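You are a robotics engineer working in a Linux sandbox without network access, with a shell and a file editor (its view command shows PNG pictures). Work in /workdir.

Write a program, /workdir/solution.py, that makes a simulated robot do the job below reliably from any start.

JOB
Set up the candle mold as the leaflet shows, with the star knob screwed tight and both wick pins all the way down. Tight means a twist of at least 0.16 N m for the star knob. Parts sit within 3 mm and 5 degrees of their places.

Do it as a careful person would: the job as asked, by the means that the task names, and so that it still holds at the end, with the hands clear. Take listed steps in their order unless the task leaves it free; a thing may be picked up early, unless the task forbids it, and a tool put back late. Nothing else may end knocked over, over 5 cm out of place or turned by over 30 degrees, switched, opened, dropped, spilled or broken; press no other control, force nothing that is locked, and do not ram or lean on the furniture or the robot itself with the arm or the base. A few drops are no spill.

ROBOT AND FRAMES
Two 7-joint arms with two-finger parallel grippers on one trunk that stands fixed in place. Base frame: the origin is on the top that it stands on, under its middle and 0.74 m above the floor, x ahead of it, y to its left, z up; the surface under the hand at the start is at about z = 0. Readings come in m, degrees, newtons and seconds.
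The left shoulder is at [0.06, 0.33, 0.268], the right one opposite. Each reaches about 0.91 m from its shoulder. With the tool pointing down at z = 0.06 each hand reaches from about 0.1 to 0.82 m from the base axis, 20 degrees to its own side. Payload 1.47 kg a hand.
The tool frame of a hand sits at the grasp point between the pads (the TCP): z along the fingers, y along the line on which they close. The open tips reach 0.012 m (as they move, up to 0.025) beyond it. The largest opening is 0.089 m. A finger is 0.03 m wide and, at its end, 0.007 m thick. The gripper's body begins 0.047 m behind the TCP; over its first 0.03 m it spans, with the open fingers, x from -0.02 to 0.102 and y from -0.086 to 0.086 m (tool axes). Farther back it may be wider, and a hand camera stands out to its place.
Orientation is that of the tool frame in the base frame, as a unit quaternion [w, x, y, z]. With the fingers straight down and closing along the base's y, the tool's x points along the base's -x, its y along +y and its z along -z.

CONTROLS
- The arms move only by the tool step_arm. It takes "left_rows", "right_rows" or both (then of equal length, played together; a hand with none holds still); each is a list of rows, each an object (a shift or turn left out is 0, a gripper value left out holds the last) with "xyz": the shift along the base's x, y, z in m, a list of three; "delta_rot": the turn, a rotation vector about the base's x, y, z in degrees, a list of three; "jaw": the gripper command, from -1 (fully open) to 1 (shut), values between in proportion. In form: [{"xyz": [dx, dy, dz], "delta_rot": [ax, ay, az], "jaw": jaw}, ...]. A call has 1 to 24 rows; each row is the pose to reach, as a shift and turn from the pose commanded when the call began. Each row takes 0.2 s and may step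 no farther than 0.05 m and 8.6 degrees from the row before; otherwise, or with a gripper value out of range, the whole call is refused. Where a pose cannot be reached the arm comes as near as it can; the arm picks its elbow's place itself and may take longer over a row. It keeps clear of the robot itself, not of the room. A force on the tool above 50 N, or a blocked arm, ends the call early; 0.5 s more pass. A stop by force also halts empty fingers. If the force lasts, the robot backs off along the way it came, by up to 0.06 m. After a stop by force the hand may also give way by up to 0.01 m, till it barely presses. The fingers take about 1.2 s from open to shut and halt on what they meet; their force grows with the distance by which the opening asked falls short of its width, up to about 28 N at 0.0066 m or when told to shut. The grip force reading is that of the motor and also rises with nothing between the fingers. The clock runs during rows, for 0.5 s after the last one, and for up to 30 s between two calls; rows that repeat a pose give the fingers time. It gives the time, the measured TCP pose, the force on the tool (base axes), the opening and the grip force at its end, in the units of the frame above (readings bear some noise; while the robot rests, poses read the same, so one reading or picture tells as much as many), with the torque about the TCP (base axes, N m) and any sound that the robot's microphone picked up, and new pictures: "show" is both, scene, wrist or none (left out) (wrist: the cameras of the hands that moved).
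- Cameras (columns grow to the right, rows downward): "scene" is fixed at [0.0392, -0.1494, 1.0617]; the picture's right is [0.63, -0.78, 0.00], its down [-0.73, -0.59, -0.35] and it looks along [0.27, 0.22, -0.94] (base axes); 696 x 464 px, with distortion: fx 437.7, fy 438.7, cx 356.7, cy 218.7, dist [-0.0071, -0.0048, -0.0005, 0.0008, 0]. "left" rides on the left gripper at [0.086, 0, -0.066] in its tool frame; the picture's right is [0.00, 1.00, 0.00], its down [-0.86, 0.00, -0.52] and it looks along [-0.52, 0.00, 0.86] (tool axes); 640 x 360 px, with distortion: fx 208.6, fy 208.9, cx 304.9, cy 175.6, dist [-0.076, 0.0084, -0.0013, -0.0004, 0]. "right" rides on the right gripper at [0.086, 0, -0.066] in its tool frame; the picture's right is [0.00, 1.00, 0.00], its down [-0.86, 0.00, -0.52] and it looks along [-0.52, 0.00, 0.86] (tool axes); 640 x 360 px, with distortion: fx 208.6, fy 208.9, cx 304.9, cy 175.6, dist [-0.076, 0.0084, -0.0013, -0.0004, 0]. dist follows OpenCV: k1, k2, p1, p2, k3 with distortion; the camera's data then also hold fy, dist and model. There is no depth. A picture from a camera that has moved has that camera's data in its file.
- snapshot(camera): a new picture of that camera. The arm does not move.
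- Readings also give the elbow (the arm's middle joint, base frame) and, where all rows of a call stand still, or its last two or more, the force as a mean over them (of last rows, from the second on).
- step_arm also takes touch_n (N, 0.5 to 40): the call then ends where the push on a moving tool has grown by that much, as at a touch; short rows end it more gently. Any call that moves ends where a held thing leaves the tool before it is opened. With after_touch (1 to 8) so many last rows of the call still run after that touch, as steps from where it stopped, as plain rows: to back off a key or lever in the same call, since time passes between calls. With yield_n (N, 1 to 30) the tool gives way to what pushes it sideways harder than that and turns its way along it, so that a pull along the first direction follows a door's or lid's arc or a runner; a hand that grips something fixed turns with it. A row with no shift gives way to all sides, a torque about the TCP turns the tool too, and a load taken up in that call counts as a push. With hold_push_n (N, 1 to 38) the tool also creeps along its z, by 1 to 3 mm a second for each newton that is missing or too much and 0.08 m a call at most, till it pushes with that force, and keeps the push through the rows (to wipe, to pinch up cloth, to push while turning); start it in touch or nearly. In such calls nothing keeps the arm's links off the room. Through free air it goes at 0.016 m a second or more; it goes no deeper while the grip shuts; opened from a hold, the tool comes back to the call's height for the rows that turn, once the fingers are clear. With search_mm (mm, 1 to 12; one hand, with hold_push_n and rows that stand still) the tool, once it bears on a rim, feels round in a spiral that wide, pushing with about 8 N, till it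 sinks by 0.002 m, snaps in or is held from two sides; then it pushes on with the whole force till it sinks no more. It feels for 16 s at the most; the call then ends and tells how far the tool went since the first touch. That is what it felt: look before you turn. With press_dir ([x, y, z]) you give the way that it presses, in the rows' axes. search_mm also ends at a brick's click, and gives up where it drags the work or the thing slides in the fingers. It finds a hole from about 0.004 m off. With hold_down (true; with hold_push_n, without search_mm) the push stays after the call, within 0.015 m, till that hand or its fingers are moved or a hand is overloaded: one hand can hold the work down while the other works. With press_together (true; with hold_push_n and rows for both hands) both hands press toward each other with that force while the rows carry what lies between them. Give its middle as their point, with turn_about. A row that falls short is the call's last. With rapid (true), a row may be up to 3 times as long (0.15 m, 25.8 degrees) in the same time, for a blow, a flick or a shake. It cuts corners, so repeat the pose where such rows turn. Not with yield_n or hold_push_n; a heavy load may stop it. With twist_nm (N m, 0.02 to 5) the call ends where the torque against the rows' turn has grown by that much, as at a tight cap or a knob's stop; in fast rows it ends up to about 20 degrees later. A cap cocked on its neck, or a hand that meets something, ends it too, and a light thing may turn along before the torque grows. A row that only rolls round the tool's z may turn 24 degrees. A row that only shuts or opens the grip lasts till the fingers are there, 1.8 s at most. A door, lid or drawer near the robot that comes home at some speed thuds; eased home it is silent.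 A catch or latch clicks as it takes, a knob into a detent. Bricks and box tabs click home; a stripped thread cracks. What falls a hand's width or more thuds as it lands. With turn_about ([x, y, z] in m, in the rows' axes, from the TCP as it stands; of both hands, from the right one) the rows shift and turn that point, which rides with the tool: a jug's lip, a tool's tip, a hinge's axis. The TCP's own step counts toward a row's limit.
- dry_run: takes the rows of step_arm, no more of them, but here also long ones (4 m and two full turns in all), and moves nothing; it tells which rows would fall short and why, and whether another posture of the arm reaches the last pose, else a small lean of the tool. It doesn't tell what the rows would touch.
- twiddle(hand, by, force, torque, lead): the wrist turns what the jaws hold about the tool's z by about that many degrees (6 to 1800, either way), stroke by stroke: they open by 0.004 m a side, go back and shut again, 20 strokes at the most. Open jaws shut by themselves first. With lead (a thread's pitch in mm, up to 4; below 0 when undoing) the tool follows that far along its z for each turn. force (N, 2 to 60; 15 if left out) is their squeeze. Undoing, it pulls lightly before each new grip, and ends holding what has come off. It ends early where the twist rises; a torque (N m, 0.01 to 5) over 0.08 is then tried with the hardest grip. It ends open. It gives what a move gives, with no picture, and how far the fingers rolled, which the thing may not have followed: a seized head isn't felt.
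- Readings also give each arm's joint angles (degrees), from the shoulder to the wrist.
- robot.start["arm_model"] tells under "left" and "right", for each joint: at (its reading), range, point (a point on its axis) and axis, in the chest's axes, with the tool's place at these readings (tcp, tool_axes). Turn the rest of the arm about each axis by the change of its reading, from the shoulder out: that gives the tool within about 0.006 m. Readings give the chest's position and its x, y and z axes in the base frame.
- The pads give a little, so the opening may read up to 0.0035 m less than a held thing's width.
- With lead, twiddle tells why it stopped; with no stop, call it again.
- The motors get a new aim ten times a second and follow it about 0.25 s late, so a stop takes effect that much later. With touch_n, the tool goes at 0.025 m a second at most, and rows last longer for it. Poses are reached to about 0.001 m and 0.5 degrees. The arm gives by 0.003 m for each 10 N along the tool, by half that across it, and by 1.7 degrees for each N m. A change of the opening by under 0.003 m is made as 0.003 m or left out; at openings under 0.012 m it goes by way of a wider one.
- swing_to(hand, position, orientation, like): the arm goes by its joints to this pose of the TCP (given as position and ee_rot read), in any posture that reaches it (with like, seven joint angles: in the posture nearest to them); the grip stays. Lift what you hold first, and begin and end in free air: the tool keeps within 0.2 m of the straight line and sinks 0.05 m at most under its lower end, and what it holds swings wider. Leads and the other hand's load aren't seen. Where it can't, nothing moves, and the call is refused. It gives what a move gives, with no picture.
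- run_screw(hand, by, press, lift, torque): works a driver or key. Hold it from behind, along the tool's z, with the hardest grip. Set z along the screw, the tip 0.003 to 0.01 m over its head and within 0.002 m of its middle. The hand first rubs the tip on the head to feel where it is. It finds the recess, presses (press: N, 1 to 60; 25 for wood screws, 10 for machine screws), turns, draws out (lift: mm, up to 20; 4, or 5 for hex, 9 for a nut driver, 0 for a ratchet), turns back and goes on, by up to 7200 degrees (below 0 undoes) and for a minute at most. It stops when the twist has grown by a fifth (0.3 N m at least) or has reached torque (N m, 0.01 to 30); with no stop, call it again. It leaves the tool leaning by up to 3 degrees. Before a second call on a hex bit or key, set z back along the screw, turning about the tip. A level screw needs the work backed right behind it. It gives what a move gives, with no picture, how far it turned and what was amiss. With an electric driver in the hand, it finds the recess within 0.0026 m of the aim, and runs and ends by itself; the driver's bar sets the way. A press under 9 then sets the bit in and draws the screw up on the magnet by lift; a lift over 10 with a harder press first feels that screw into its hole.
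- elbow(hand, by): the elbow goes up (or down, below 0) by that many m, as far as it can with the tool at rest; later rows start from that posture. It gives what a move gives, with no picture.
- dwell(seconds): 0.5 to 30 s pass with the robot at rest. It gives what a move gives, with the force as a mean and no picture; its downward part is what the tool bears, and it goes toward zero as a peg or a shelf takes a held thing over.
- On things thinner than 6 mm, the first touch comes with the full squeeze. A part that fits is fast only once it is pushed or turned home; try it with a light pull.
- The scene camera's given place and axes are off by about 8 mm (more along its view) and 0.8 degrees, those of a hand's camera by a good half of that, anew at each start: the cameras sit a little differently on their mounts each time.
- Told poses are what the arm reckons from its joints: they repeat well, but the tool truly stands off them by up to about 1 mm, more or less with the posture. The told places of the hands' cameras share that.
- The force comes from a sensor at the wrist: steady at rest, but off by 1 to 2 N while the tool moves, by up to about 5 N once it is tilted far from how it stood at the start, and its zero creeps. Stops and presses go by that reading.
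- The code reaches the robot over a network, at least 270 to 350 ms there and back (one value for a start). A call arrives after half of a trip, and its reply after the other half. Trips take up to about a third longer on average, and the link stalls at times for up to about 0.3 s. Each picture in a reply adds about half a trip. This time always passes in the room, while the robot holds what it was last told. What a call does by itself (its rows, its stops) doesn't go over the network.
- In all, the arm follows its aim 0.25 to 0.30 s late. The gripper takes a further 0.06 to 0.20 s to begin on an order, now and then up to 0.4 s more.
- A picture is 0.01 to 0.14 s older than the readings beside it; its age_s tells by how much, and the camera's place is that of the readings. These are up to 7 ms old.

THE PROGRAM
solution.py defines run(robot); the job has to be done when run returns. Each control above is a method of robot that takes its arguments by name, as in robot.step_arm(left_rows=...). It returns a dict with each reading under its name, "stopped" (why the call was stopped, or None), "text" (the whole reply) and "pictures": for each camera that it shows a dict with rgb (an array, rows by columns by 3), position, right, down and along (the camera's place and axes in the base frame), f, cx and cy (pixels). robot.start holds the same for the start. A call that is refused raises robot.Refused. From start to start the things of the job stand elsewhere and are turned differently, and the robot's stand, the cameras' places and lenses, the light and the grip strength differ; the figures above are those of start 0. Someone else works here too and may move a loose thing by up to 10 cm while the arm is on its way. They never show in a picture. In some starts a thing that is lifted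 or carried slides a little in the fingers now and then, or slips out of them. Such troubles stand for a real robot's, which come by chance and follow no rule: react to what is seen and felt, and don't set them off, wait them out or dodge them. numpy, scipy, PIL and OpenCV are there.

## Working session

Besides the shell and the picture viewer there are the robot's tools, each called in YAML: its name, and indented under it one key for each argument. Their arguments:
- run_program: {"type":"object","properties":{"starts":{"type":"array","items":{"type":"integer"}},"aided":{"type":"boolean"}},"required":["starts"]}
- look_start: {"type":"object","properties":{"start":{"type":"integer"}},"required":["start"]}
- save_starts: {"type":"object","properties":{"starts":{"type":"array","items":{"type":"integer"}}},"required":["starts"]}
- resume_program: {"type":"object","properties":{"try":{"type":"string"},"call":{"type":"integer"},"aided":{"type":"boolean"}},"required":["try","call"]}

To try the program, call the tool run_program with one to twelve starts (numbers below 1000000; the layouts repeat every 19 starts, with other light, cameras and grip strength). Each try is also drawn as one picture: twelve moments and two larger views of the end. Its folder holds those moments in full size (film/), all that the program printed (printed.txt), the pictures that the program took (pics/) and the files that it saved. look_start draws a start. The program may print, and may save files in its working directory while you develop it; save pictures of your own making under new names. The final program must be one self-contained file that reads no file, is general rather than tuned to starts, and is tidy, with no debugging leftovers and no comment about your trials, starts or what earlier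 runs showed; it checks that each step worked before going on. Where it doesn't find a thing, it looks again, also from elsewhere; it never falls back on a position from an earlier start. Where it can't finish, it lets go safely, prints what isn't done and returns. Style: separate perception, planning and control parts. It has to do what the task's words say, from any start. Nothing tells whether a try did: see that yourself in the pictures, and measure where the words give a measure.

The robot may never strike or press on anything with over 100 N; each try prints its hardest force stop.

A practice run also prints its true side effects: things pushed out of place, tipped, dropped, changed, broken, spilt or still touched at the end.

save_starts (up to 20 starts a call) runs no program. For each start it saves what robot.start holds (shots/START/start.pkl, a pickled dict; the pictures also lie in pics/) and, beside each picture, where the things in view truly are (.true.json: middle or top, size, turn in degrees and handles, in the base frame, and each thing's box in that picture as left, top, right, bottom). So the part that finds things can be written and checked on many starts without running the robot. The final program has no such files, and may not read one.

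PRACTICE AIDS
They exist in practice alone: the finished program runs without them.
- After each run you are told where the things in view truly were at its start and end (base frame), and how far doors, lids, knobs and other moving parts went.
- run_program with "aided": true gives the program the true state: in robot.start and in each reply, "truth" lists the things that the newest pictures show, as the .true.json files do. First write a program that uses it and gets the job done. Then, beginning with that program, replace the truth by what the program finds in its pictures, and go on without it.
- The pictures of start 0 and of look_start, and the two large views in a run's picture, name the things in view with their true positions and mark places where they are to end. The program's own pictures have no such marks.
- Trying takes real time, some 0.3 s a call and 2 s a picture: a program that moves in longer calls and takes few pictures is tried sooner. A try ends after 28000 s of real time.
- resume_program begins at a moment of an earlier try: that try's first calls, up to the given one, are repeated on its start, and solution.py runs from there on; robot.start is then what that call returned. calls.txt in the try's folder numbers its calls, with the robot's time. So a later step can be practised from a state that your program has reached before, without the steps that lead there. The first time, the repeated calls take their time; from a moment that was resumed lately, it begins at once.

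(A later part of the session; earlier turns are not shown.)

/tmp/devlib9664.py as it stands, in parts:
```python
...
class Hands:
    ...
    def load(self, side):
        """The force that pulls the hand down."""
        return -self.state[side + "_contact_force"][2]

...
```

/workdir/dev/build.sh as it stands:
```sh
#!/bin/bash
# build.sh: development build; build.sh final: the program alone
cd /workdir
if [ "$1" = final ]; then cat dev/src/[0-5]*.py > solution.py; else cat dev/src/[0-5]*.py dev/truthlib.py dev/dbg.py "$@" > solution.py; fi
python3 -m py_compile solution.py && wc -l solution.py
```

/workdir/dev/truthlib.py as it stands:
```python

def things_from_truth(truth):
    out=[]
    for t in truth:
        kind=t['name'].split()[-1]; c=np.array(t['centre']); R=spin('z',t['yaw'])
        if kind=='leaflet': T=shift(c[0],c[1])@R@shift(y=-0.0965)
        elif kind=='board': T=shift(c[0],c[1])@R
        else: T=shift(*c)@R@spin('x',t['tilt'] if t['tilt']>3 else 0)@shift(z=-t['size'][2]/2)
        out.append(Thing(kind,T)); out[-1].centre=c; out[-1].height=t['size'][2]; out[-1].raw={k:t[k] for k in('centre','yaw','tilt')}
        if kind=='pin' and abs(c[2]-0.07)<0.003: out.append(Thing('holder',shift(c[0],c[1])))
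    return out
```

run_program:
  starts: [232,233,234,235,236,237,238,239,241,242,243,244]
  aided: false

```text
start 232: the program ran to its end; ended at 661 s after 316 calls; force stops 0; side effects: none; picture: runs/046_start232/film.png
truly, at the start (base frame, m): mold base middle [0.48, -0.054, 0.062], turned -18.0 degrees; mold seal middle [0.317, -0.095, 0.018], turned 0.0 degrees; mold tube middle [0.23, -0.035, 0.052], turned 0.0 degrees; wick pin middle [0.319, -0.027, 0.07], turned 0.0 degrees; mold seal middle [0.712, -0.091, 0.018], turned 142.0 degrees; mold tube middle [0.846, 0.093, 0.025], turned -48.0 degrees; wick pin middle [0.681, -0.029, 0.07], turned 0.0 degrees; mold yoke middle [0.275, 0.032, 0.018], turned 0.0 degrees; star knob middle [0.691, 0.026, 0.021], turned -131.0 degrees; candle mold leaflet middle [0.562, 0.195, 0.133], turned -5.0 degrees; yoke board middle [0.275, -0.04, 0.025], turned 0.0 degrees; star knob board middle [0.725, -0.04, 0.025], turned 0.0 degrees
truly, at the end (base frame, m): mold base middle [0.48, -0.054, 0.062], turned -18.0 degrees; mold seal middle [0.438, -0.04, 0.019], turned 33.0 degrees; mold tube middle [0.523, -0.068, 0.062], turned -16.0 degrees; wick pin middle [0.524, -0.068, 0.08], turned -28.0 degrees; mold seal middle [0.524, -0.068, 0.019], turned 149.0 degrees; mold tube middle [0.438, -0.041, 0.062], turned -25.0 degrees; wick pin middle [0.438, -0.04, 0.08], turned 42.0 degrees; mold yoke middle [0.481, -0.054, 0.108], turned -18.0 degrees; star knob middle [0.48, -0.054, 0.128], turned -91.0 degrees
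At the pin: things at the pin are not as they were.
At the pin: the pin does not go in.
The mold is set up.

start 233: the program ran to its end; ended at 519 s after 216 calls; force stops 0; side effects: none; picture: runs/046_start233/film.png
truly, at the start (base frame, m): mold base middle [0.52, 0.053, 0.062], turned -177.0 degrees; mold seal middle [0.683, 0.095, 0.018], turned 180.0 degrees; mold tube middle [0.77, 0.035, 0.052], turned 180.0 degrees; wick pin middle [0.681, 0.027, 0.07], turned 180.0 degrees; mold seal middle [0.317, 0.095, 0.018], turned 180.0 degrees; mold tube middle [0.224, 0.114, 0.052], turned 38.0 degrees; wick pin middle [0.319, 0.027, 0.07], turned 180.0 degrees; mold yoke middle [0.725, -0.032, 0.018], turned 180.0 degrees; star knob middle [0.243, -0.039, 0.021], turned -128.0 degrees; candle mold leaflet middle [0.581, -0.221, 0.133], turned 169.0 degrees; star knob board middle [0.275, 0.04, 0.025], turned 180.0 degrees; yoke board middle [0.725, 0.04, 0.025], turned 180.0 degrees
truly, at the end (base frame, m): mold base middle [0.52, 0.053, 0.062], turned -177.0 degrees; mold seal middle [0.475, 0.051, 0.019], turned -166.0 degrees; mold tube middle [0.475, 0.051, 0.062], turned 169.0 degrees; wick pin middle [0.565, 0.055, 0.08], turned -122.0 degrees; mold seal middle [0.564, 0.055, 0.019], turned -128.0 degrees; mold tube middle [0.564, 0.055, 0.062], turned 142.0 degrees; wick pin middle [0.475, 0.051, 0.08], turned -81.0 degrees; mold yoke middle [0.519, 0.053, 0.108], turned -178.0 degrees; star knob middle [0.52, 0.053, 0.128], turned -155.0 degrees
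The mold is set up.

start 234: the program ran to its end; ended at 594 s after 244 calls; force stops 0; side effects: none; picture: runs/046_start234/film.png
truly, at the start (base frame, m): mold base middle [0.517, -0.05, 0.062], turned -5.0 degrees; mold seal middle [0.317, -0.095, 0.018], turned 0.0 degrees; mold tube middle [0.23, -0.035, 0.052], turned 0.0 degrees; wick pin middle [0.319, -0.027, 0.07], turned 0.0 degrees; mold seal middle [0.719, -0.111, 0.018], turned -151.0 degrees; mold tube middle [0.792, 0.02, 0.052], turned 162.0 degrees; wick pin middle [0.69, -0.036, 0.07], turned 9.0 degrees; mold yoke middle [0.275, 0.032, 0.018], turned 0.0 degrees; star knob middle [0.725, 0.026, 0.021], turned 9.0 degrees; yoke board middle [0.275, -0.04, 0.025], turned 0.0 degrees; candle mold leaflet middle [0.606, 0.357, 0.133], turned 83.0 degrees
truly, at the end (base frame, m): mold base middle [0.518, -0.05, 0.062], turned -5.0 degrees; mold seal middle [0.472, -0.047, 0.019], turned 43.0 degrees; mold tube middle [0.472, -0.047, 0.062], turned 70.0 degrees; wick pin middle [0.473, -0.046, 0.08], turned 42.0 degrees; mold seal middle [0.563, -0.054, 0.019], turned -61.0 degrees; mold tube middle [0.563, -0.055, 0.062], turned 171.0 degrees; wick pin middle [0.563, -0.054, 0.08], turned 63.0 degrees; mold yoke middle [0.518, -0.05, 0.108], turned -5.0 degrees; star knob middle [0.518, -0.05, 0.128], turned -56.0 degrees
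The mold is set up.

start 235: the program ran to its end; ended at 591 s after 230 calls; force stops 0; side effects: none; picture: runs/046_start235/film.png
truly, at the start (base frame, m): mold base middle [0.25, 0.12, 0.062], turned -63.0 degrees; mold seal middle [0.205, 0.283, 0.018], turned -90.0 degrees; mold tube middle [0.265, 0.37, 0.052], turned -90.0 degrees; wick pin middle [0.273, 0.281, 0.07], turned -90.0 degrees; mold seal middle [0.177, -0.169, 0.018], turned -154.0 degrees; mold tube middle [0.252, -0.175, 0.052], turned 81.0 degrees; wick pin middle [0.271, -0.081, 0.07], turned -90.0 degrees; mold yoke middle [0.332, 0.325, 0.018], turned -90.0 degrees; star knob middle [0.224, -0.094, 0.021], turned -164.0 degrees; candle mold leaflet middle [0.505, 0.151, 0.133], turned -83.0 degrees; yoke board middle [0.26, 0.325, 0.025], turned -90.0 degrees; star knob board middle [0.26, -0.125, 0.025], turned -90.0 degrees
truly, at the end (base frame, m): mold base middle [0.248, 0.12, 0.062], turned -66.0 degrees; mold seal middle [0.229, 0.161, 0.019], turned 179.0 degrees; mold tube middle [0.229, 0.161, 0.062], turned -105.0 degrees; wick pin middle [0.267, 0.079, 0.08], turned -168.0 degrees; mold seal middle [0.267, 0.079, 0.019], turned 91.0 degrees; mold tube middle [0.267, 0.079, 0.062], turned 74.0 degrees; wick pin middle [0.23, 0.161, 0.08], turned 169.0 degrees; mold yoke middle [0.249, 0.12, 0.108], turned -65.0 degrees; star knob middle [0.248, 0.12, 0.128], turned 74.0 degrees
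The mold is set up.

start 236: the program ran to its end; ended at 617 s after 228 calls; force stops 0; side effects: none; picture: runs/046_start236/film.png
truly, at the start (base frame, m): mold base middle [0.25, 0.118, 0.062], turned -73.0 degrees; mold seal middle [0.205, 0.283, 0.018], turned -90.0 degrees; mold tube middle [0.265, 0.37, 0.052], turned -90.0 degrees; wick pin middle [0.273, 0.281, 0.07], turned -90.0 degrees; mold seal middle [0.163, -0.13, 0.018], turned 144.0 degrees; mold tube middle [0.377, -0.259, 0.024], turned -147.0 degrees; wick pin middle [0.271, -0.081, 0.07], turned -90.0 degrees; mold yoke middle [0.332, 0.325, 0.018], turned -90.0 degrees; star knob middle [0.34, -0.111, 0.021], turned -33.0 degrees; candle mold leaflet middle [0.505, -0.004, 0.133], turned -91.0 degrees; star knob board middle [0.26, -0.125, 0.025], turned -90.0 degrees; yoke board middle [0.26, 0.325, 0.025], turned -90.0 degrees
truly, at the end (base frame, m): mold base middle [0.248, 0.118, 0.062], turned -75.0 degrees; mold seal middle [0.236, 0.162, 0.019], turned 169.0 degrees; mold tube middle [0.26, 0.076, 0.062], turned -64.0 degrees; wick pin middle [0.261, 0.076, 0.08], turned -153.0 degrees; mold seal middle [0.26, 0.075, 0.019], turned -115.0 degrees; mold tube middle [0.236, 0.162, 0.062], turned 79.0 degrees; wick pin middle [0.236, 0.163, 0.08], turned -8.0 degrees; mold yoke middle [0.248, 0.119, 0.108], turned -75.0 degrees; star knob middle [0.248, 0.118, 0.128], turned -77.0 degrees
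The mold is set up.

start 237: the program ran to its end; ended at 586 s after 244 calls; force stops 0; side effects: none; picture: runs/046_start237/film.png
truly, at the start (base frame, m): mold base middle [0.488, -0.04, 0.062], turned -27.0 degrees; mold seal middle [0.317, -0.095, 0.018], turned 0.0 degrees; mold tube middle [0.23, -0.035, 0.052], turned 0.0 degrees; wick pin middle [0.319, -0.027, 0.07], turned 0.0 degrees; mold seal middle [0.683, -0.095, 0.018], turned 0.0 degrees; mold tube middle [0.805, 0.018, 0.052], turned -86.0 degrees; wick pin middle [0.681, -0.027, 0.07], turned 0.0 degrees; mold yoke middle [0.275, 0.032, 0.018], turned 0.0 degrees; star knob middle [0.725, 0.028, 0.021], turned 0.0 degrees; candle mold leaflet middle [0.549, 0.199, 0.133], turned -9.0 degrees; star knob board middle [0.725, -0.04, 0.025], turned 0.0 degrees; yoke board middle [0.275, -0.04, 0.025], turned 0.0 degrees
truly, at the end (base frame, m): mold base middle [0.488, -0.04, 0.062], turned -27.0 degrees; mold seal middle [0.448, -0.02, 0.019], turned 24.0 degrees; mold tube middle [0.448, -0.019, 0.062], turned -27.0 degrees; wick pin middle [0.448, -0.02, 0.08], turned 22.0 degrees; mold seal middle [0.529, -0.06, 0.019], turned 24.0 degrees; mold tube middle [0.529, -0.06, 0.062], turned -98.0 degrees; wick pin middle [0.529, -0.06, 0.08], turned 94.0 degrees; mold yoke middle [0.488, -0.04, 0.108], turned -26.0 degrees; star knob middle [0.488, -0.04, 0.128], turned -101.0 degrees
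The mold is set up.

start 238: the program ran to its end; ended at 1522 s after 689 calls; force stops 0; side effects: none; picture: runs/046_start238/film.png
truly, at the start (base frame, m): mold base middle [0.26, 0.125, 0.062], turned -113.0 degrees; mold seal middle [0.205, 0.283, 0.018], turned -90.0 degrees; mold tube middle [0.265, 0.37, 0.052], turned -90.0 degrees; wick pin middle [0.273, 0.281, 0.07], turned -90.0 degrees; mold seal middle [0.363, -0.201, 0.016], turned 103.0 degrees; mold tube middle [0.246, -0.267, 0.024], turned -179.0 degrees; wick pin middle [0.271, -0.081, 0.07], turned -90.0 degrees; mold yoke middle [0.332, 0.325, 0.018], turned -90.0 degrees; star knob middle [0.169, -0.191, 0.021], turned 149.0 degrees; candle mold leaflet middle [0.518, 0.163, 0.133], turned -89.0 degrees; yoke board middle [0.26, 0.325, 0.025], turned -90.0 degrees; star knob board middle [0.26, -0.125, 0.025], turned -90.0 degrees
truly, at the end (base frame, m): mold base middle [0.163, 0.129, 0.062], turned -111.0 degrees; mold seal middle [0.205, 0.283, 0.018], turned -90.0 degrees; mold tube middle [0.265, 0.37, 0.052], turned -90.0 degrees; wick pin middle [0.273, 0.281, 0.07], turned -90.0 degrees; mold seal middle [0.363, -0.201, 0.016], turned 103.0 degrees; mold tube middle [0.246, -0.267, 0.024], turned -179.0 degrees; wick pin middle [0.271, -0.081, 0.07], turned -90.0 degrees; mold yoke middle [0.332, 0.325, 0.018], turned -90.0 degrees; star knob middle [0.169, -0.191, 0.021], turned 149.0 degrees
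At the seal: the views of the base do not agree.
At the seal: the views of the base do not agree.
At the seal: the views of the base do not agree.
At the seal: the views of the base do not agree.
At the seal: the views of the base do not agree.
At the seal: the views of the base do not agree.
At the seal: the views of the base do not agree.
At the seal: the views of the base do not agree.
At the seal: the views of the base do not agree.
At the seal: the views of the base do not agree.
At the seal: the views of the base do not agree.
At the seal: the views of the base do not agree.
At the seal: the views of the base do not agree.
At the seal: the views of the base do not agree.
At the seal: the views of the base do not agree.
At the seal: the views of the base do not agree.
At the seal: the views of the base do not agree.
At the seal: the views of the base do not agree.
At the seal: the views of the base do not agree.
At the seal: the views of the base do not agree.
At the seal: the views of the base do not agree.
At the seal: the views of the base do not agree.
At the seal: the views of the base do not agree.
At the seal: the views of the base do not agree.
At the seal: the views of the base do not agree.
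At the seal: the views of the base do not agree.
At the seal: the views of the base do not agree.
At the seal: the views of the base do not agree.
At the seal: the views of the base do not agree.
At the seal: the views of the base do not agree.
Not done: a seal is not fitted, a seal is not fitted, a tube is not fitted, a tube is not fitted, a yoke is not fitted, a knob is not fitted, a pin is not fitted, a pin is not fitted, the knob is not tight.

start 239: the program ran to its end; ended at 632 s after 269 calls; force stops 0; side effects: none; picture: runs/046_start239/film.png
truly, at the start (base frame, m): mold base middle [0.482, -0.049, 0.062], turned 1.0 degrees; mold seal middle [0.317, -0.095, 0.018], turned 0.0 degrees; mold tube middle [0.23, -0.035, 0.052], turned 0.0 degrees; wick pin middle [0.319, -0.027, 0.07], turned 0.0 degrees; mold seal middle [0.727, -0.124, 0.018], turned 59.0 degrees; mold tube middle [0.743, -0.033, 0.052], turned 50.0 degrees; wick pin middle [0.681, -0.029, 0.07], turned 0.0 degrees; mold yoke middle [0.275, 0.032, 0.018], turned 0.0 degrees; star knob middle [0.762, 0.043, 0.021], turned 101.0 degrees; candle mold leaflet middle [0.599, 0.2, 0.133], turned 4.0 degrees; yoke board middle [0.275, -0.04, 0.025], turned 0.0 degrees
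truly, at the end (base frame, m): mold base middle [0.482, -0.049, 0.062], turned 1.0 degrees; mold seal middle [0.437, -0.05, 0.019], turned 50.0 degrees; mold tube middle [0.437, -0.049, 0.062], turned 51.0 degrees; wick pin middle [0.437, -0.05, 0.08], turned 50.0 degrees; mold seal middle [0.527, -0.047, 0.019], turned -160.0 degrees; mold tube middle [0.527, -0.047, 0.062], turned 4.0 degrees; wick pin middle [0.527, -0.046, 0.08], turned 68.0 degrees; mold yoke middle [0.482, -0.049, 0.108], turned 2.0 degrees; star knob middle [0.482, -0.049, 0.128], turned 48.0 degrees
At the pin: the pin slipped out.
The mold is set up.

start 241: the program ran to its end; ended at 791 s after 323 calls; force stops 0; side effects: none; picture: runs/046_start241/film.png
truly, at the start (base frame, m): mold base middle [0.487, -0.044, 0.062], turned -22.0 degrees; mold seal middle [0.317, -0.095, 0.018], turned 0.0 degrees; mold tube middle [0.23, -0.035, 0.052], turned 0.0 degrees; wick pin middle [0.319, -0.027, 0.07], turned 0.0 degrees; mold seal middle [0.708, -0.127, 0.018], turned 100.0 degrees; mold tube middle [0.711, 0.034, 0.052], turned 6.0 degrees; wick pin middle [0.681, -0.029, 0.07], turned 0.0 degrees; mold yoke middle [0.275, 0.032, 0.018], turned 0.0 degrees; star knob middle [0.822, 0.026, 0.014], turned 127.0 degrees; candle mold leaflet middle [0.581, 0.185, 0.133], turned 0.0 degrees; yoke board middle [0.275, -0.04, 0.025], turned 0.0 degrees
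truly, at the end (base frame, m): mold base middle [0.488, -0.044, 0.062], turned -22.0 degrees; mold seal middle [0.446, -0.027, 0.019], turned 28.0 degrees; mold tube middle [0.53, -0.06, 0.062], turned 15.0 degrees; wick pin middle [0.445, -0.027, 0.08], turned 28.0 degrees; mold seal middle [0.53, -0.06, 0.019], turned -151.0 degrees; mold tube middle [0.446, -0.027, 0.062], turned -78.0 degrees; wick pin middle [0.53, -0.06, 0.08], turned 37.0 degrees; mold yoke middle [0.487, -0.044, 0.108], turned -22.0 degrees; star knob middle [0.488, -0.044, 0.128], turned 136.0 degrees
At the tube: the tube slipped out.
At the tube: the tube slipped out.
The mold is set up.

start 242: the program ran to its end; ended at 570 s after 224 calls; force stops 0; side effects: none; picture: runs/046_start242/film.png
truly, at the start (base frame, m): mold base middle [0.251, 0.115, 0.062], turned -73.0 degrees; mold seal middle [0.205, 0.283, 0.018], turned -90.0 degrees; mold tube middle [0.265, 0.37, 0.052], turned -90.0 degrees; wick pin middle [0.273, 0.281, 0.07], turned -90.0 degrees; mold seal middle [0.158, -0.104, 0.016], turned -31.0 degrees; mold tube middle [0.418, -0.203, 0.024], turned -100.0 degrees; wick pin middle [0.271, -0.081, 0.07], turned -90.0 degrees; mold yoke middle [0.332, 0.325, 0.018], turned -90.0 degrees; star knob middle [0.265, -0.193, 0.021], turned -7.0 degrees; candle mold leaflet middle [0.492, 0.151, 0.133], turned -85.0 degrees; yoke board middle [0.26, 0.325, 0.025], turned -90.0 degrees; star knob board middle [0.26, -0.125, 0.025], turned -90.0 degrees
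truly, at the end (base frame, m): mold base middle [0.249, 0.116, 0.062], turned -75.0 degrees; mold seal middle [0.262, 0.072, 0.019], turned -105.0 degrees; mold tube middle [0.238, 0.159, 0.062], turned -85.0 degrees; wick pin middle [0.237, 0.16, 0.08], turned -32.0 degrees; mold seal middle [0.237, 0.159, 0.019], turned 26.0 degrees; mold tube middle [0.262, 0.073, 0.062], turned 130.0 degrees; wick pin middle [0.261, 0.073, 0.08], turned -20.0 degrees; mold yoke middle [0.249, 0.116, 0.108], turned -75.0 degrees; star knob middle [0.249, 0.116, 0.128], turned -136.0 degrees
The mold is set up.

start 243: the program ran to its end; ended at 605 s after 230 calls; force stops 1, the hardest at 50 N; side effects: none; picture: runs/046_start243/film.png
truly, at the start (base frame, m): mold base middle [0.25, 0.124, 0.062], turned -84.0 degrees; mold seal middle [0.205, 0.283, 0.018], turned -90.0 degrees; mold tube middle [0.265, 0.37, 0.052], turned -90.0 degrees; wick pin middle [0.273, 0.281, 0.07], turned -90.0 degrees; mold seal middle [0.156, -0.143, 0.016], turned -137.0 degrees; mold tube middle [0.338, -0.263, 0.024], turned 3.0 degrees; wick pin middle [0.271, -0.081, 0.07], turned -90.0 degrees; mold yoke middle [0.332, 0.325, 0.018], turned -90.0 degrees; star knob middle [0.261, -0.199, 0.021], turned -120.0 degrees; candle mold leaflet middle [0.497, 0.131, 0.133], turned -89.0 degrees; yoke board middle [0.26, 0.325, 0.025], turned -90.0 degrees; star knob board middle [0.26, -0.125, 0.025], turned -90.0 degrees
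truly, at the end (base frame, m): mold base middle [0.248, 0.125, 0.062], turned -84.0 degrees; mold seal middle [0.243, 0.169, 0.019], turned 159.0 degrees; mold tube middle [0.253, 0.08, 0.062], turned -99.0 degrees; wick pin middle [0.244, 0.169, 0.08], turned -162.0 degrees; mold seal middle [0.253, 0.08, 0.019], turned 154.0 degrees; mold tube middle [0.243, 0.17, 0.062], turned -120.0 degrees; wick pin middle [0.254, 0.08, 0.08], turned -17.0 degrees; mold yoke middle [0.249, 0.125, 0.108], turned -83.0 degrees; star knob middle [0.248, 0.125, 0.128], turned -171.0 degrees
The mold is set up.

start 244: the program ran to its end; ended at 548 s after 230 calls; force stops 0; side effects: none; picture: runs/046_start244/film.png
truly, at the start (base frame, m): mold base middle [0.492, 0.036, 0.062], turned -178.0 degrees; mold seal middle [0.683, 0.095, 0.018], turned 180.0 degrees; mold tube middle [0.77, 0.035, 0.052], turned 180.0 degrees; wick pin middle [0.681, 0.027, 0.07], turned 180.0 degrees; mold seal middle [0.297, 0.144, 0.015], turned 101.0 degrees; mold tube middle [0.263, 0.054, 0.052], turned 125.0 degrees; wick pin middle [0.319, 0.029, 0.07], turned -180.0 degrees; mold yoke middle [0.725, -0.032, 0.018], turned 180.0 degrees; star knob middle [0.203, -0.026, 0.021], turned -68.0 degrees; candle mold leaflet middle [0.606, -0.19, 0.133], turned 176.0 degrees; star knob board middle [0.275, 0.04, 0.025], turned 180.0 degrees
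truly, at the end (base frame, m): mold base middle [0.492, 0.036, 0.062], turned -178.0 degrees; mold seal middle [0.447, 0.034, 0.019], turned -165.0 degrees; mold tube middle [0.537, 0.037, 0.062], turned -173.0 degrees; wick pin middle [0.446, 0.034, 0.08], turned -118.0 degrees; mold seal middle [0.537, 0.037, 0.019], turned 159.0 degrees; mold tube middle [0.447, 0.034, 0.062], turned 96.0 degrees; wick pin middle [0.537, 0.037, 0.08], turned -144.0 degrees; mold yoke middle [0.491, 0.035, 0.108], turned -178.0 degrees; star knob middle [0.492, 0.036, 0.128], turned -135.0 degrees
The mold is set up.
```

```bash
cd /workdir; ls runs/046_start238 runs/046_start238/pics | head -40; head -70 runs/046_start238/calls.txt | cut -c1-220
```

```text
runs/046_start238:
calls.txt
film
film.png
pics
printed.txt
solution.py

runs/046_start238/pics:
000_left.json
000_left.png
000_right.json
000_right.png
000_scene.json
000_scene.png
006_right.json
006_right.png
009_right.json
009_right.png
014_left.json
014_left.png
017_left.json
017_left.png
020_left.json
020_left.png
022_left.json
022_left.png
025_left.json
025_left.png
031_right.json
031_right.png
034_right.json
034_right.png
039_left.json
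039_left.png
042_left.json
042_left.png
045_left.json
045_left.png
047_left.json
1 1.3 s step_arm
2 2.5 s step_arm
3 6.5 s swing_to
4 10.8 s swing_to
5 11.1 s snapshot
6 14.1 s swing_to
7 14.4 s snapshot
8 16.4 s swing_to
9 19.3 s swing_to
10 21.9 s swing_to
11 22.3 s snapshot
12 25.2 s swing_to
13 25.6 s snapshot
14 34.0 s swing_to
15 34.4 s snapshot
16 37.7 s swing_to
17 38.0 s snapshot
18 41.3 s swing_to
19 41.7 s snapshot
20 44.2 s step_arm
21 46.0 s step_arm
22 49.0 s swing_to
23 51.4 s swing_to
24 51.8 s snapshot
25 54.7 s swing_to
26 55.1 s snapshot
27 57.6 s swing_to
28 60.6 s swing_to
29 63.2 s swing_to
30 63.5 s snapshot
31 66.5 s swing_to
32 66.8 s snapshot
33 76.4 s swing_to
34 76.7 s snapshot
35 80.2 s swing_to
36 80.5 s snapshot
37 83.8 s swing_to
38 84.2 s snapshot
39 87.2 s swing_to
40 89.4 s swing_to
41 91.9 s swing_to
42 94.2 s swing_to
43 94.5 s snapshot
44 95.8 s step_arm
45 98.5 s step_arm
46 102.1 s swing_to
47 102.4 s snapshot
48 105.5 s swing_to
49 105.9 s snapshot
50 108.9 s swing_to
51 111.4 s swing_to
52 114.0 s swing_to
53 114.3 s snapshot
54 117.2 s swing_to
55 117.6 s snapshot
56 126.0 s swing_to
57 126.3 s snapshot
58 129.6 s swing_to
59 130.0 s snapshot
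60 133.3 s swing_to
61 133.7 s snapshot
62 136.7 s swing_to
63 139.5 s swing_to
64 141.8 s swing_to
65 144.1 s swing_to
66 144.4 s snapshot
67 146.4 s step_arm
68 149.1 s step_arm
69 152.7 s swing_to
70 153.0 s snapshot
```

View /workdir/runs/046_start238/film.png

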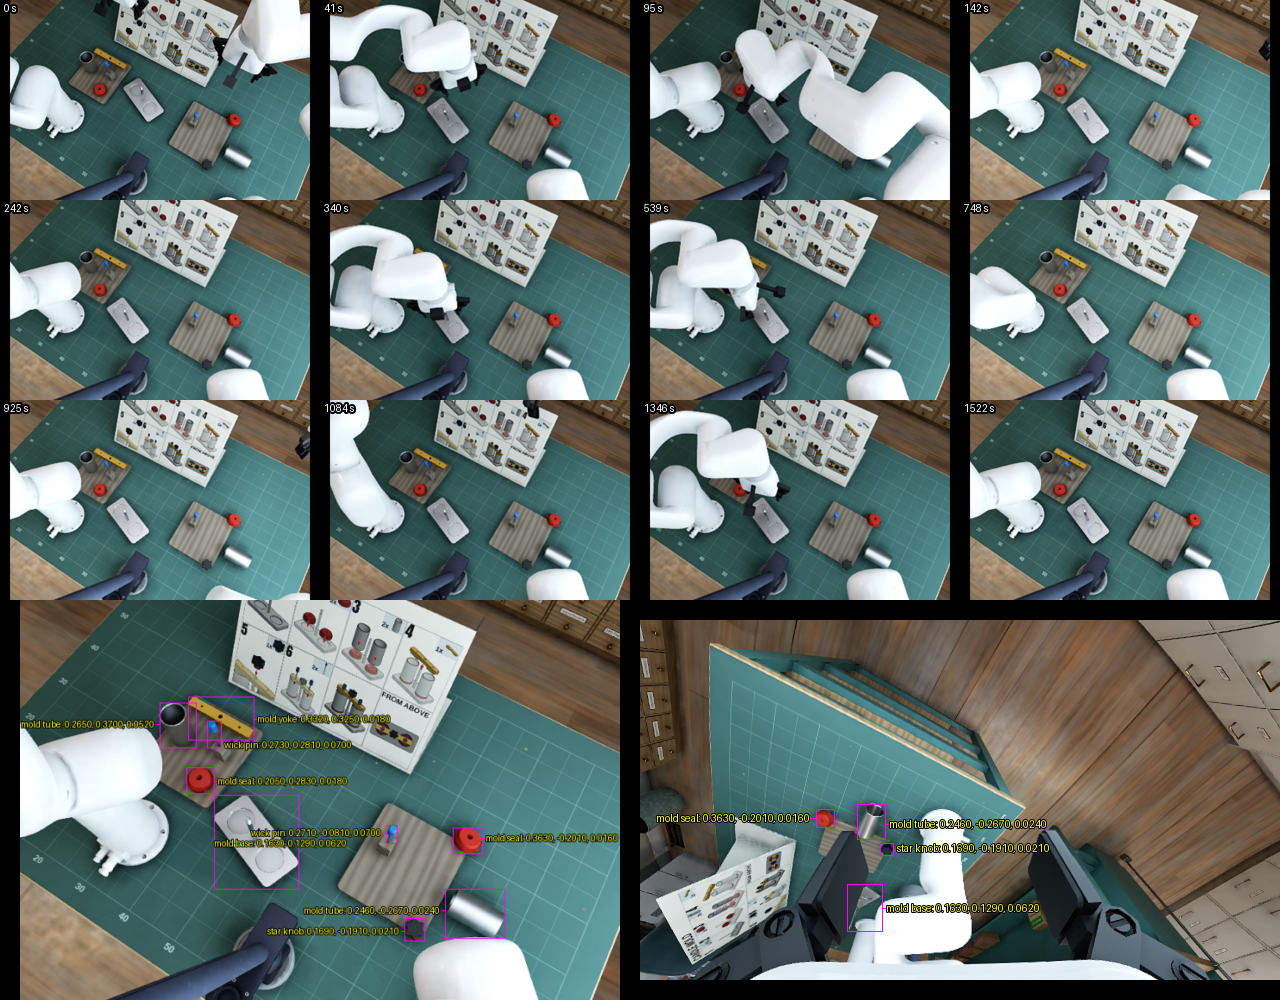

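```bash
cd /workdir; cat runs/046_start243/printed.txt | head; grep -n -i "stop\|force" runs/046_start243/calls.txt | cut -c1-260 | head -40
```

```text
The mold is set up.
```

```bash
cd /workdir/dev; cp ../solution.py final_046.py; cat dbg.py; export OMP_NUM_THREADS=1; ./build.sh
```

```text
# ---- development only: logging
import pickle, time, traceback
LOG = open('log.txt', 'w')
def say(*a): print(*a, file=LOG, flush=True)
def r1(v, k=1000, n=1): return np.round(np.array(v, float) * k, n).tolist()
class Spy:
    def __init__(s, robot):
        s.r = robot; s.start = robot.start; s.Refused = robot.Refused; s.state = robot.start; s.n = 0; s.calls = 0; s.truth = []
    def __getattr__(s, name):
        def call(**k):
            try: o = getattr(s.r, name)(**k)
            except s.r.Refused as e: say('   REFUSED', name, e); raise
            s.calls += 1
            if 'left_position' in o: s.state = o
            if name == 'snapshot':
                s.n += 1; s.truth = o.get('truth', [])
                pickle.dump(dict(tag='', known=s.known(), side=k['camera'], pic=o['pictures'][k['camera']], truth=s.truth, state={a: b for a, b in s.state.items() if a not in ('pictures', 'text', 'truth', 'arm_model')}), open('view%03d.pkl' % s.n, 'wb'))
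                say(f'   c{s.calls} view{s.n}')
            else:
                h = k.get('hand') or ('left' if 'left_rows' in k else 'right'); rows = k.get(h + '_rows'); d = ''
                if rows: d = f"{len(rows)}x " + ' '.join(f"{a}={r1(b) if a == 'xyz' else r1(b, 1, 2)}" for a, b in rows[-1].items() if a != 'delta_rot' or np.abs(b).max() > 0.05)
                opts = {a: b for a, b in k.items() if a not in ('hand', 'position', 'orientation', 'like', 'press_dir') and not a.endswith('_rows')}
                say(f"   c{s.calls} t{o['time_s']:.0f} {name[:5]} {h[0]} {d} {opts or ''} -> {r1(o[h + '_position'])} F{o[h + '_contact_force']} Tz{o[h + '_ft_torque'][2]} op{o[h + '_opening'] * 1000:.1f}/{o[h + '_grasp_force']:.0f} {(o['stopped'] or '')[:110]}" + (' SOUND ' + str(o.get('heard')) if o.get('heard') else ''))
            return o
        return call
def err_of(spy, thing):
    out = []
    for t in things_from_truth(spy.truth):
        if t.kind == thing.kind:
            c = carry(thing.pose, [0, 0, t.height / 2]); out.append((np.linalg.norm(c - t.centre), r1(c - t.centre), round(thing.tilt, 1), t.raw['tilt'], round((heading(thing.pose) - t.raw['yaw'] + 30) % 60 - 30, 1)))
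    return min(out)[1:] if out else None
def run(robot):
    if not robot.start.get('pictures'): robot.start['pictures'] = {h: robot.snapshot(camera=h)['pictures'][h] for h in SIDES}
    spy = Spy(robot); job = Job(spy); spy.known = lambda: dict(things=[(t.kind, t.pose, t.doubt, [(f.kind, f.pose) for f in t.fitted], t is job.scene.held) for t in job.scene.things], mounts={h: (m.place, m.pose) for h, m in job.mounts.items()}, outline=job.scene.outline, bare=job.scene.bare_spots, cols=[a.shoulder for a in job.arms.values()], last=[(f.kind, f.pose) for f in job.scene.last_fitted]); plans = []; t0 = time.process_time()
    def wrap(name, before=None, after=None):
        obj = job if hasattr(job, name) else job.hands if hasattr(job.hands, name) else job.planner
        f = getattr(obj, name)
        def g(*a):
            say('>>', name, before(*a) if before else '')
            try: o = f(*a)
            except Trouble as e: say('!!', name, type(e).__name__, e); raise
            if after: say('<<', name, after(o, *a))
            return o
        setattr(obj, name, g)
    def taking(t):
        plans.append(f'{t.part.kind[:2]}:{t.take.side[0]}{t.grasp.pitch}' + '*' * (not t.goal.on_mold)); return plans[-1], round(float(t.cost), 1)
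    wrap('take', taking); wrap('deliver'); wrap('set_down'); wrap('search', None, lambda o, need: [(t.kind, r1(t.middle, n=0), round(t.tilt)) for t in job.scene.things if t.kind in ('base', need[0])] + [job.steps_left()[:1]]); wrap('insert'); wrap('screw_down', None, lambda o, *a: o); wrap('fetch', None, lambda o, *a: round(time.process_time() - t0))
    wrap('lower', None, lambda o, *a: round(o * 1000, 1)); wrap('start_thread', None, lambda o, a: o); wrap('sight', None, lambda o, *a: (r1(o[:3, 3]), r1(job.hold.place[:3, 3])))
    wrap('survey', None, lambda o: [(t.kind, r1(t.pose[:3, 3], n=0), round(t.tilt)) for t in job.scene.things])
    shares, fits, scene = {}, [], job.scene
    follow, measure_on, best_guess, plain_fit = scene.follow, scene.measure_on, scene.best_guess, fit
    def spy_follow(thing, view, old):
        o = follow(thing, view, old); shares[old] = o[0]; return o
    def spy_on(mold, part, *a):
        share, pose = measure_on(mold, part, *a); T = invert(mold.pose @ part.pose) @ pose
        say('report', part.kind, round(share, 2), r1(T[:3, 3]), round(angle_between(T[:3, 2], UP), 1)); return share, pose
    def spy_fit(things, *a):
        o = plain_fit(things, *a)
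        if len(things) == 1 and scene.held and things[0].kind == scene.held.kind: fits.append(round(float(o[0][0]), 2))
        return o
    scene.follow, scene.measure_on, globals()['fit'] = spy_follow, spy_on, spy_fit
    wrap('look_at', None, lambda o, t, *a: (t.kind, err_of(spy, t), round(float(shares.get(t, -1)), 2)))
    wrap('check_hold', None, lambda o, v: (err_of(spy, job.scene.held), fits[-4:]))
    if 'prepare' in globals(): prepare(job, spy)
    try:
        job.assemble(); job.finish()
    except Exception:
        traceback.print_exc(file=LOG); LOG.flush(); raise
    print(' '.join(plans), 'cpu', round(time.process_time() - t0))
2387 solution.py
```

```bash
cd /workdir; python3 - <<'E'
import json,glob
for f in sorted(glob.glob('runs/046_start238/pics/*.json'))[3:24]:
    d=json.load(open(f)); print(f.split('/')[-1],[round(x,3) for x in d['position']],[round(x,2) for x in d['along']])
E
awk '{print $1,$2,$4}' runs/046_start243/calls.txt | tr '\n' ';' | cut -c1-6000
```

```text
006_right.json [0.386, -0.201, 0.468] [-0.28, 0.0, -0.96]
009_right.json [0.499, 0.065, 0.468] [0.0, -0.27, -0.96]
014_left.json [0.387, 0.2, 0.466] [-0.27, 0.0, -0.96]
017_left.json [0.501, -0.066, 0.465] [0.0, 0.28, -0.96]
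020_left.json [0.207, 0.099, 0.266] [0.43, 0.29, -0.86]
022_left.json [0.293, 0.091, 0.266] [-0.36, 0.37, -0.86]
025_left.json [0.288, 0.176, 0.266] [-0.3, -0.42, -0.86]
031_right.json [0.385, -0.201, 0.468] [-0.27, -0.0, -0.96]
034_right.json [0.5, 0.066, 0.467] [-0.0, -0.28, -0.96]
039_left.json [0.387, 0.2, 0.465] [-0.28, 0.0, -0.96]
042_left.json [0.501, -0.066, 0.465] [0.0, 0.28, -0.96]
045_left.json [0.11, 0.111, 0.265] [0.5, 0.15, -0.86]
047_left.json [0.19, 0.078, 0.266] [-0.23, 0.46, -0.86]
050_left.json [0.209, 0.161, 0.266] [-0.41, -0.31, -0.86]
056_right.json [0.108, 0.13, 0.267] [0.52, -0.02, -0.86]
062_right.json [0.386, -0.201, 0.467] [-0.28, -0.0, -0.96]
064_right.json [0.5, 0.066, 0.467] [-0.0, -0.28, -0.96]
069_left.json [0.387, 0.201, 0.466] [-0.27, -0.0, -0.96]
072_left.json [0.501, -0.066, 0.466] [0.0, 0.27, -0.96]
075_left.json [0.109, 0.111, 0.265] [0.5, 0.15, -0.86]
077_left.json [0.189, 0.076, 0.265] [-0.23, 0.46, -0.86]
1 1.5 step_arm;2 2.6 step_arm;3 6.4 swing_to;4 10.8 swing_to;5 11.1 snapshot;6 14.1 swing_to;7 14.4 snapshot;8 17.0 swing_to;9 20.0 swing_to;10 22.5 swing_to;11 22.9 snapshot;12 25.8 swing_to;13 26.2 snapshot;14 35.3 swing_to;15 35.7 snapshot;16 39.0 swing_to;17 39.4 snapshot;18 42.8 swing_to;19 43.1 snapshot;20 47.5 swing_to;21 50.5 swing_to;22 53.7 swing_to;23 54.0 snapshot;24 58.2 swing_to;25 58.5 snapshot;26 61.8 swing_to;27 62.1 snapshot;28 86.2 step_arm;29 88.7 swing_to;30 91.7 swing_to;31 94.9 swing_to;32 97.7 swing_to;33 98.1 snapshot;34 100.0 step_arm;35 100.3 snapshot;36 103.4 step_arm;37 105.7 step_arm;38 108.4 step_arm;39 108.8 snapshot;40 111.9 swing_to;41 112.2 snapshot;42 115.3 step_arm;43 115.7 snapshot;44 117.0 step_arm;45 119.5 step_arm;46 121.0 step_arm;47 123.1 step_arm;48 124.4 step_arm;49 124.7 snapshot;50 126.4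 step_arm;51 158.6 swing_to;52 160.9 swing_to;53 161.2 snapshot;54 163.1 step_arm;55 163.4 snapshot;56 166.5 step_arm;57 168.7 step_arm;58 170.4 step_arm;59 170.8 snapshot;60 173.5 swing_to;61 175.2 swing_to;62 177.4 swing_to;63 179.1 swing_to;64 181.2 swing_to;65 181.6 snapshot;66 184.4 step_arm;67 184.8 snapshot;68 186.1 step_arm;69 188.2 step_arm;70 189.7 step_arm;71 191.8 step_arm;72 193.1 step_arm;73 193.5 snapshot;74 195.2 step_arm;75 198.6 step_arm;76 201.3 swing_to;77 204.4 swing_to;78 206.8 swing_to;79 207.2 snapshot;80 209.8 step_arm;81 210.2 snapshot;82 213.5 step_arm;83 215.7 step_arm;84 217.6 step_arm;85 217.9 snapshot;86 221.0 swing_to;87 222.5 swing_to;88 222.9 snapshot;89 225.7 step_arm;90 226.0 snapshot;91 227.3 step_arm;92 230.9 step_arm;93 232.5 step_arm;94 234.4 step_arm;95 235.9 step_arm;96 236.3 snapshot;97 237.6 step_arm;98 247.9 swing_to;99 251.3 swing_to;100 251.6 snapshot;101 253.9 step_arm;102 254.2 snapshot;103 257.6 step_arm;104 259.8 step_arm;105 261.9 step_arm;106 262.2 snapshot;107 264.6 swing_to;108 268.4 swing_to;109 268.7 snapshot;110 271.4 step_arm;111 271.8 snapshot;112 273.1 step_arm;113 277.0 step_arm;114 278.5 step_arm;115 280.5 step_arm;116 282.0 step_arm;117 282.4 snapshot;118 284.1 step_arm;119 286.2 step_arm;120 288.1 swing_to;121 289.5 swing_to;122 289.8 snapshot;123 293.5 step_arm;124 293.8 snapshot;125 298.1 step_arm;126 299.8 step_arm;127 301.9 step_arm;128 302.2 snapshot;129 304.6 swing_to;130 304.9 snapshot;131 306.5 step_arm;132 306.8 snapshot;133 308.2 step_arm;134 314.0 step_arm;135 315.5 step_arm;136 317.4 step_arm;137 318.9 step_arm;138 319.2 snapshot;139 320.5 step_arm;140 322.6 step_arm;141 325.6 swing_to;142 327.9 swing_to;143 330.3 swing_to;144 333.2 swing_to;145 333.5 snapshot;146 336.5 step_arm;147 336.8 snapshot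;148 340.4 step_arm;149 342.0 step_arm;150 343.9 step_arm;151 344.2 snapshot;152 347.0 swing_to;153 347.4 snapshot;154 348.9 step_arm;155 349.2 snapshot;156 350.6 step_arm;157 352.6 step_arm;158 354.1 step_arm;159 358.5 step_arm;160 359.6 step_arm;161 360.7 step_arm;162 361.8 step_arm;163 362.9 step_arm;164 431.1 twiddle;165 492.4 twiddle;166 494.1 step_arm;167 495.6 step_arm;168 496.9 step_arm;169 498.2 step_arm;170 499.5 step_arm;171 500.8 step_arm;172 502.1 step_arm;173 503.5 step_arm;174 504.8 step_arm;175 506.3 step_arm;176 507.9 step_arm;177 509.4 step_arm;178 509.8 snapshot;179 513.8 step_arm;180 515.5 step_arm;181 518.3 swing_to;182 518.7 snapshot;183 520.6 step_arm;184 520.9 snapshot;185 524.7 step_arm;186 526.4 step_arm;187 528.3 step_arm;188 528.6 snapshot;189 531.0 swing_to;190 531.3 snapshot;191 532.8 step_arm;192 533.1 snapshot;193 534.8 step_arm;194 537.5 step_arm;195 542.6 step_arm;196 545.5 step_arm;197 547.0 step_arm;198 549.0 step_arm;199 550.3 step_arm;200 550.6 snapshot;201 552.0 step_arm;202 554.9 step_arm;203 557.9 swing_to;204 560.3 swing_to;205 562.6 swing_to;206 562.9 snapshot;207 565.0 step_arm;208 565.4 snapshot;209 569.4 step_arm;210 571.1 step_arm;211 573.2 step_arm;212 573.6 snapshot;213 576.4 swing_to;214 576.8 snapshot;215 578.1 step_arm;216 578.4 snapshot;217 580.2 step_arm;218 582.8 step_arm;219 588.0 step_arm;220 591.0 step_arm;221 592.5 step_arm;222 594.4 step_arm;223 595.9 step_arm;224 596.3 snapshot;225 597.7 step_arm;226 600.4 swing_to;227 604.3 swing_to;
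```

run_program:
  starts: [243]
  aided: false

```text
start 243: the program ran to its end; ended at 598 s after 227 calls; force stops 0; side effects: none; picture: runs/047_start243/film.png
truly, at the start (base frame, m): mold base middle [0.25, 0.124, 0.062], turned -84.0 degrees; mold seal middle [0.205, 0.283, 0.018], turned -90.0 degrees; mold tube middle [0.265, 0.37, 0.052], turned -90.0 degrees; wick pin middle [0.273, 0.281, 0.07], turned -90.0 degrees; mold seal middle [0.156, -0.143, 0.016], turned -137.0 degrees; mold tube middle [0.338, -0.263, 0.024], turned 3.0 degrees; wick pin middle [0.271, -0.081, 0.07], turned -90.0 degrees; mold yoke middle [0.332, 0.325, 0.018], turned -90.0 degrees; star knob middle [0.261, -0.199, 0.021], turned -120.0 degrees; candle mold leaflet middle [0.497, 0.131, 0.133], turned -89.0 degrees; yoke board middle [0.26, 0.325, 0.025], turned -90.0 degrees; star knob board middle [0.26, -0.125, 0.025], turned -90.0 degrees
truly, at the end (base frame, m): mold base middle [0.247, 0.125, 0.062], turned -85.0 degrees; mold seal middle [0.243, 0.169, 0.019], turned 159.0 degrees; mold tube middle [0.251, 0.08, 0.062], turned -117.0 degrees; wick pin middle [0.243, 0.17, 0.08], turned -163.0 degrees; mold seal middle [0.252, 0.08, 0.019], turned 160.0 degrees; mold tube middle [0.243, 0.169, 0.062], turned -122.0 degrees; wick pin middle [0.252, 0.08, 0.08], turned -19.0 degrees; mold yoke middle [0.247, 0.125, 0.108], turned -84.0 degrees; star knob middle [0.247, 0.125, 0.128], turned -169.0 degrees
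The mold is set up.
se:l-20 se:l0 tu:r10 tu:r-30 yo:r0 kn:l0 pi:l0 pi:r0 cpu 85
```

```bash
cd /workdir; python3 - <<'E'
def rd(r):
    L=[l.split() for l in open(f'runs/{r}/calls.txt')]; t=[float(l[1]) for l in L]
    return [(l[0],l[3][:5],round(b-a,1)) for l,a,b in zip(L,[0]+t,t)]
A,B=rd('046_start243'),rd('047_start243')
import difflib
sm=difflib.SequenceMatcher(None,[a[1] for a in A],[b[1] for b in B],autojunk=False)
for op,i1,i2,j1,j2 in sm.get_opcodes():
    if op!='equal': print(op,A[max(i1-2,0):i2+2],B[max(j1-2,0):j2+2])
    else:
        for a,b in zip(A[i1:i2],B[j1:j2]):
            if abs(a[2]-b[2])>0.6: print('  time',a,b)
E
grep -n "twidd" -B12 -A16 runs/047_start243/log.txt | cut -c1-250
```

```text
  time ('8', 'swing', 2.6) ('8', 'swing', 1.8)
  time ('20', 'swing', 4.4) ('20', 'swing', 3.5)
  time ('28', 'step_', 24.1) ('28', 'step_', 21.1)
  time ('31', 'swing', 3.2) ('31', 'swing', 2.4)
  time ('32', 'swing', 2.8) ('32', 'swing', 2.1)
  time ('51', 'swing', 32.2) ('51', 'swing', 29.7)
  time ('62', 'swing', 2.2) ('62', 'swing', 1.6)
delete [('62', 'swing', 2.2), ('63', 'swing', 1.7), ('64', 'swing', 2.1), ('65', 'snaps', 0.4), ('66', 'step_', 2.8)] [('62', 'swing', 1.6), ('63', 'swing', 2.2), ('64', 'snaps', 0.3), ('65', 'step_', 2.9)]
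  time ('78', 'swing', 2.4) ('77', 'swing', 3.0)
  time ('86', 'swing', 3.1) ('85', 'swing', 2.3)
  time ('87', 'swing', 1.5) ('86', 'swing', 2.3)
  time ('98', 'swing', 10.3) ('97', 'swing', 14.7)
  time ('99', 'swing', 3.4) ('98', 'swing', 4.0)
delete [('105', 'step_', 2.1), ('106', 'snaps', 0.3), ('107', 'swing', 2.4), ('108', 'swing', 3.8), ('109', 'snaps', 0.3)] [('104', 'step_', 1.9), ('105', 'snaps', 0.4), ('106', 'swing', 5.4), ('107', 'snaps', 0.4)]
  time ('108', 'swing', 3.8) ('106', 'swing', 5.4)
  time ('134', 'step_', 5.8) ('132', 'step_', 5.0)
  time ('142', 'swing', 2.3) ('140', 'swing', 1.5)
delete [('161', 'step_', 1.1), ('162', 'step_', 1.1), ('163', 'step_', 1.1), ('164', 'twidd', 68.2), ('165', 'twidd', 61.3)] [('159', 'step_', 1.0), ('160', 'step_', 1.1), ('161', 'twidd', 68.1), ('162', 'twidd', 61.4)]
delete [('164', 'twidd', 68.2), ('165', 'twidd', 61.3), ('166', 'step_', 1.7), ('167', 'step_', 1.5), ('168', 'step_', 1.3)] [('161', 'twidd', 68.1), ('162', 'twidd', 61.4), ('163', 'step_', 1.7), ('164', 'step_', 1.5)]
  time ('180', 'step_', 1.7) ('176', 'step_', 2.4)
  time ('202', 'step_', 2.9) ('198', 'step_', 1.9)
  time ('203', 'swing', 3.0) ('199', 'swing', 3.7)
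  time ('204', 'swing', 2.4) ('200', 'swing', 3.2)
  time ('205', 'swing', 2.3) ('201', 'swing', 3.0)
  time ('207', 'step_', 2.1) ('203', 'step_', 2.8)
  time ('219', 'step_', 5.2) ('215', 'step_', 1.4)
  time ('221', 'step_', 1.5) ('217', 'step_', 4.5)
  time ('222', 'step_', 1.9) ('218', 'step_', 2.7)
insert [('222', 'step_', 1.9), ('223', 'step_', 1.5), ('224', 'snaps', 0.4), ('225', 'step_', 1.4)] [('218', 'step_', 2.7), ('219', 'step_', 1.5), ('220', 'step_', 2.0), ('221', 'step_', 1.5), ('222', 'snaps', 0.3), ('223', 'step_', 1.4)]
  time ('226', 'swing', 2.7) ('224', 'swing', 2.0)
  time ('227', 'swing', 3.9) ('225', 'swing', 3.2)
311-   c154 t342 step_ l 1x xyz=[0.4, 0.2, -7.0]  -> [249.3, 122.8, 163.3] F[0.1, -0.5, -0.2] Tz-0.02 op31.9/28 
312->> lower 
313-   c155 t344 step_ l 6x xyz=[0.0, 0.0, -5.1] {'touch_n': 3} -> [249.3, 124.4, 159.6] F[-1.2, 1.6, -0.3] Tz-0.01 op31.9/28 stopped in row 5 (left hand): the force on the tool changed by as much as was asked; the commanded pose now li
314-   c156 t346 step_ l 3x xyz=[0.0, 0.0, 0.0] {'hold_push_n': 5} -> [249.3, 124.4, 159.6] F[-3.9, 4.7, 6.7] Tz-0.03 op31.9/28 
315-<< lower -0.6
316->> start_thread 
317-   c157 t350 step_ l 17x delta_rot=[-1.13, 0.06, -200.0] {'hold_push_n': 4, 'twist_nm': 0.12} -> [248.8, 123.0, 158.9] F[-1.9, 1.9, 3.6] Tz0.02 op31.9/28 
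318-   c158 t351 step_ l 1x xyz=[0.0, 0.0, 0.8]  -> [248.7, 123.0, 158.9] F[-1.8, 1.7, 3.0] Tz0.0 op31.9/28 
319-   c159 t352 step_ l 1x xyz=[0.0, 0.0, 0.8]  -> [248.6, 123.0, 158.8] F[-0.6, 0.4, 0.1] Tz-0.04 op31.9/27 
320-   c160 t353 step_ l 1x xyz=[0.0, 0.0, 0.8]  -> [248.7, 123.0, 158.9] F[-0.4, -0.5, -2.5] Tz-0.04 op31.9/28 
321-<< start_thread True
322->> screw_down 
323:   c161 t421 twidd l  {'by': 1800, 'lead': 1.25, 'torque': 0.12} -> [249.0, 123.5, 155.2] F[0.0, -0.6, -0.2] Tz-0.02 op48.1/0 
324:   c162 t483 twidd l  {'by': 1800, 'lead': 1.25, 'torque': 0.12} -> [248.1, 124.7, 153.6] F[0.1, -0.4, -0.1] Tz-0.03 op48.1/0 the twist at the wrist rose to the torque asked for
325-   c163 t484 step_ l 1x jaw=1.0  -> [248.2, 124.7, 153.6] F[-1.2, 3.2, 3.1] Tz0.05 op31.9/28 
326-   c164 t486 step_ l 3x xyz=[0.0, 0.0, 0.0] {'hold_push_n': 13} -> [248.3, 124.7, 153.5] F[-4.1, 4.1, 13.4] Tz-0.11 op31.9/28 
327-   c165 t487 step_ l 2x delta_rot=[-0.06, 0.01, -2.5]  -> [248.3, 124.6, 153.5] F[-6.2, 3.9, 14.7] Tz0.07 op31.9/28 
328-   c166 t488 step_ l 2x delta_rot=[-0.06, 0.02, -2.5]  -> [248.3, 124.6, 153.4] F[-5.7, 6.1, 15.2] Tz0.2 op31.9/28 
329-   c167 t490 step_ l 2x delta_rot=[-0.06, 0.02, -2.5]  -> [248.3, 124.6, 153.4] F[-5.5, 5.8, 14.7] Tz0.18 op31.9/28 
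330-   c168 t491 step_ l 2x delta_rot=[-0.06, 0.02, -2.5]  -> [248.2, 124.6, 153.4] F[-5.7, 5.8, 14.8] Tz0.26 op31.9/28 
331-   c169 t492 step_ l 2x delta_rot=[-0.06, 0.02, -2.5]  -> [248.2, 124.6, 153.4] F[-6.2, 5.0, 14.9] Tz0.21 op31.9/28 
332-   c170 t494 step_ l 2x delta_rot=[-0.06, 0.03, -2.5]  -> [248.3, 124.6, 153.3] F[-6.2, 6.0, 15.1] Tz0.27 op31.9/28 
333-   c171 t495 step_ l 3x xyz=[0.0, 0.0, 0.0] {'hold_push_n': 1} -> [248.2, 124.6, 153.3] F[-2.6, 2.3, 2.7] Tz0.08 op31.9/28 
334-<< screw_down True
335-   c172 t497 step_ l 1x jaw=-0.12  -> [248.2, 124.6, 153.2] F[0.3, -0.2, 0.2] Tz-0.02 op50.0/0 
336-   c173 t498 step_ l 2x xyz=[0.8, -0.4, 40.0]  -> [248.1, 124.2, 193.3] F[0.1, -0.5, 0.0] Tz-0.03 op50.0/0 
337-   c174 view46
338-report knob 0.83 [-0.0, -0.0, -0.4] 0.0
339-   c175 t502 step_ l 14x xyz=[0.0, -1.2, 17.3] delta_rot=[-1.37, -0.27, -106.45]  -> [248.9, 122.6, 210.5] F[-0.2, 0.3, 0.0] Tz-0.03 op50.0/0 
340->> fetch 
```

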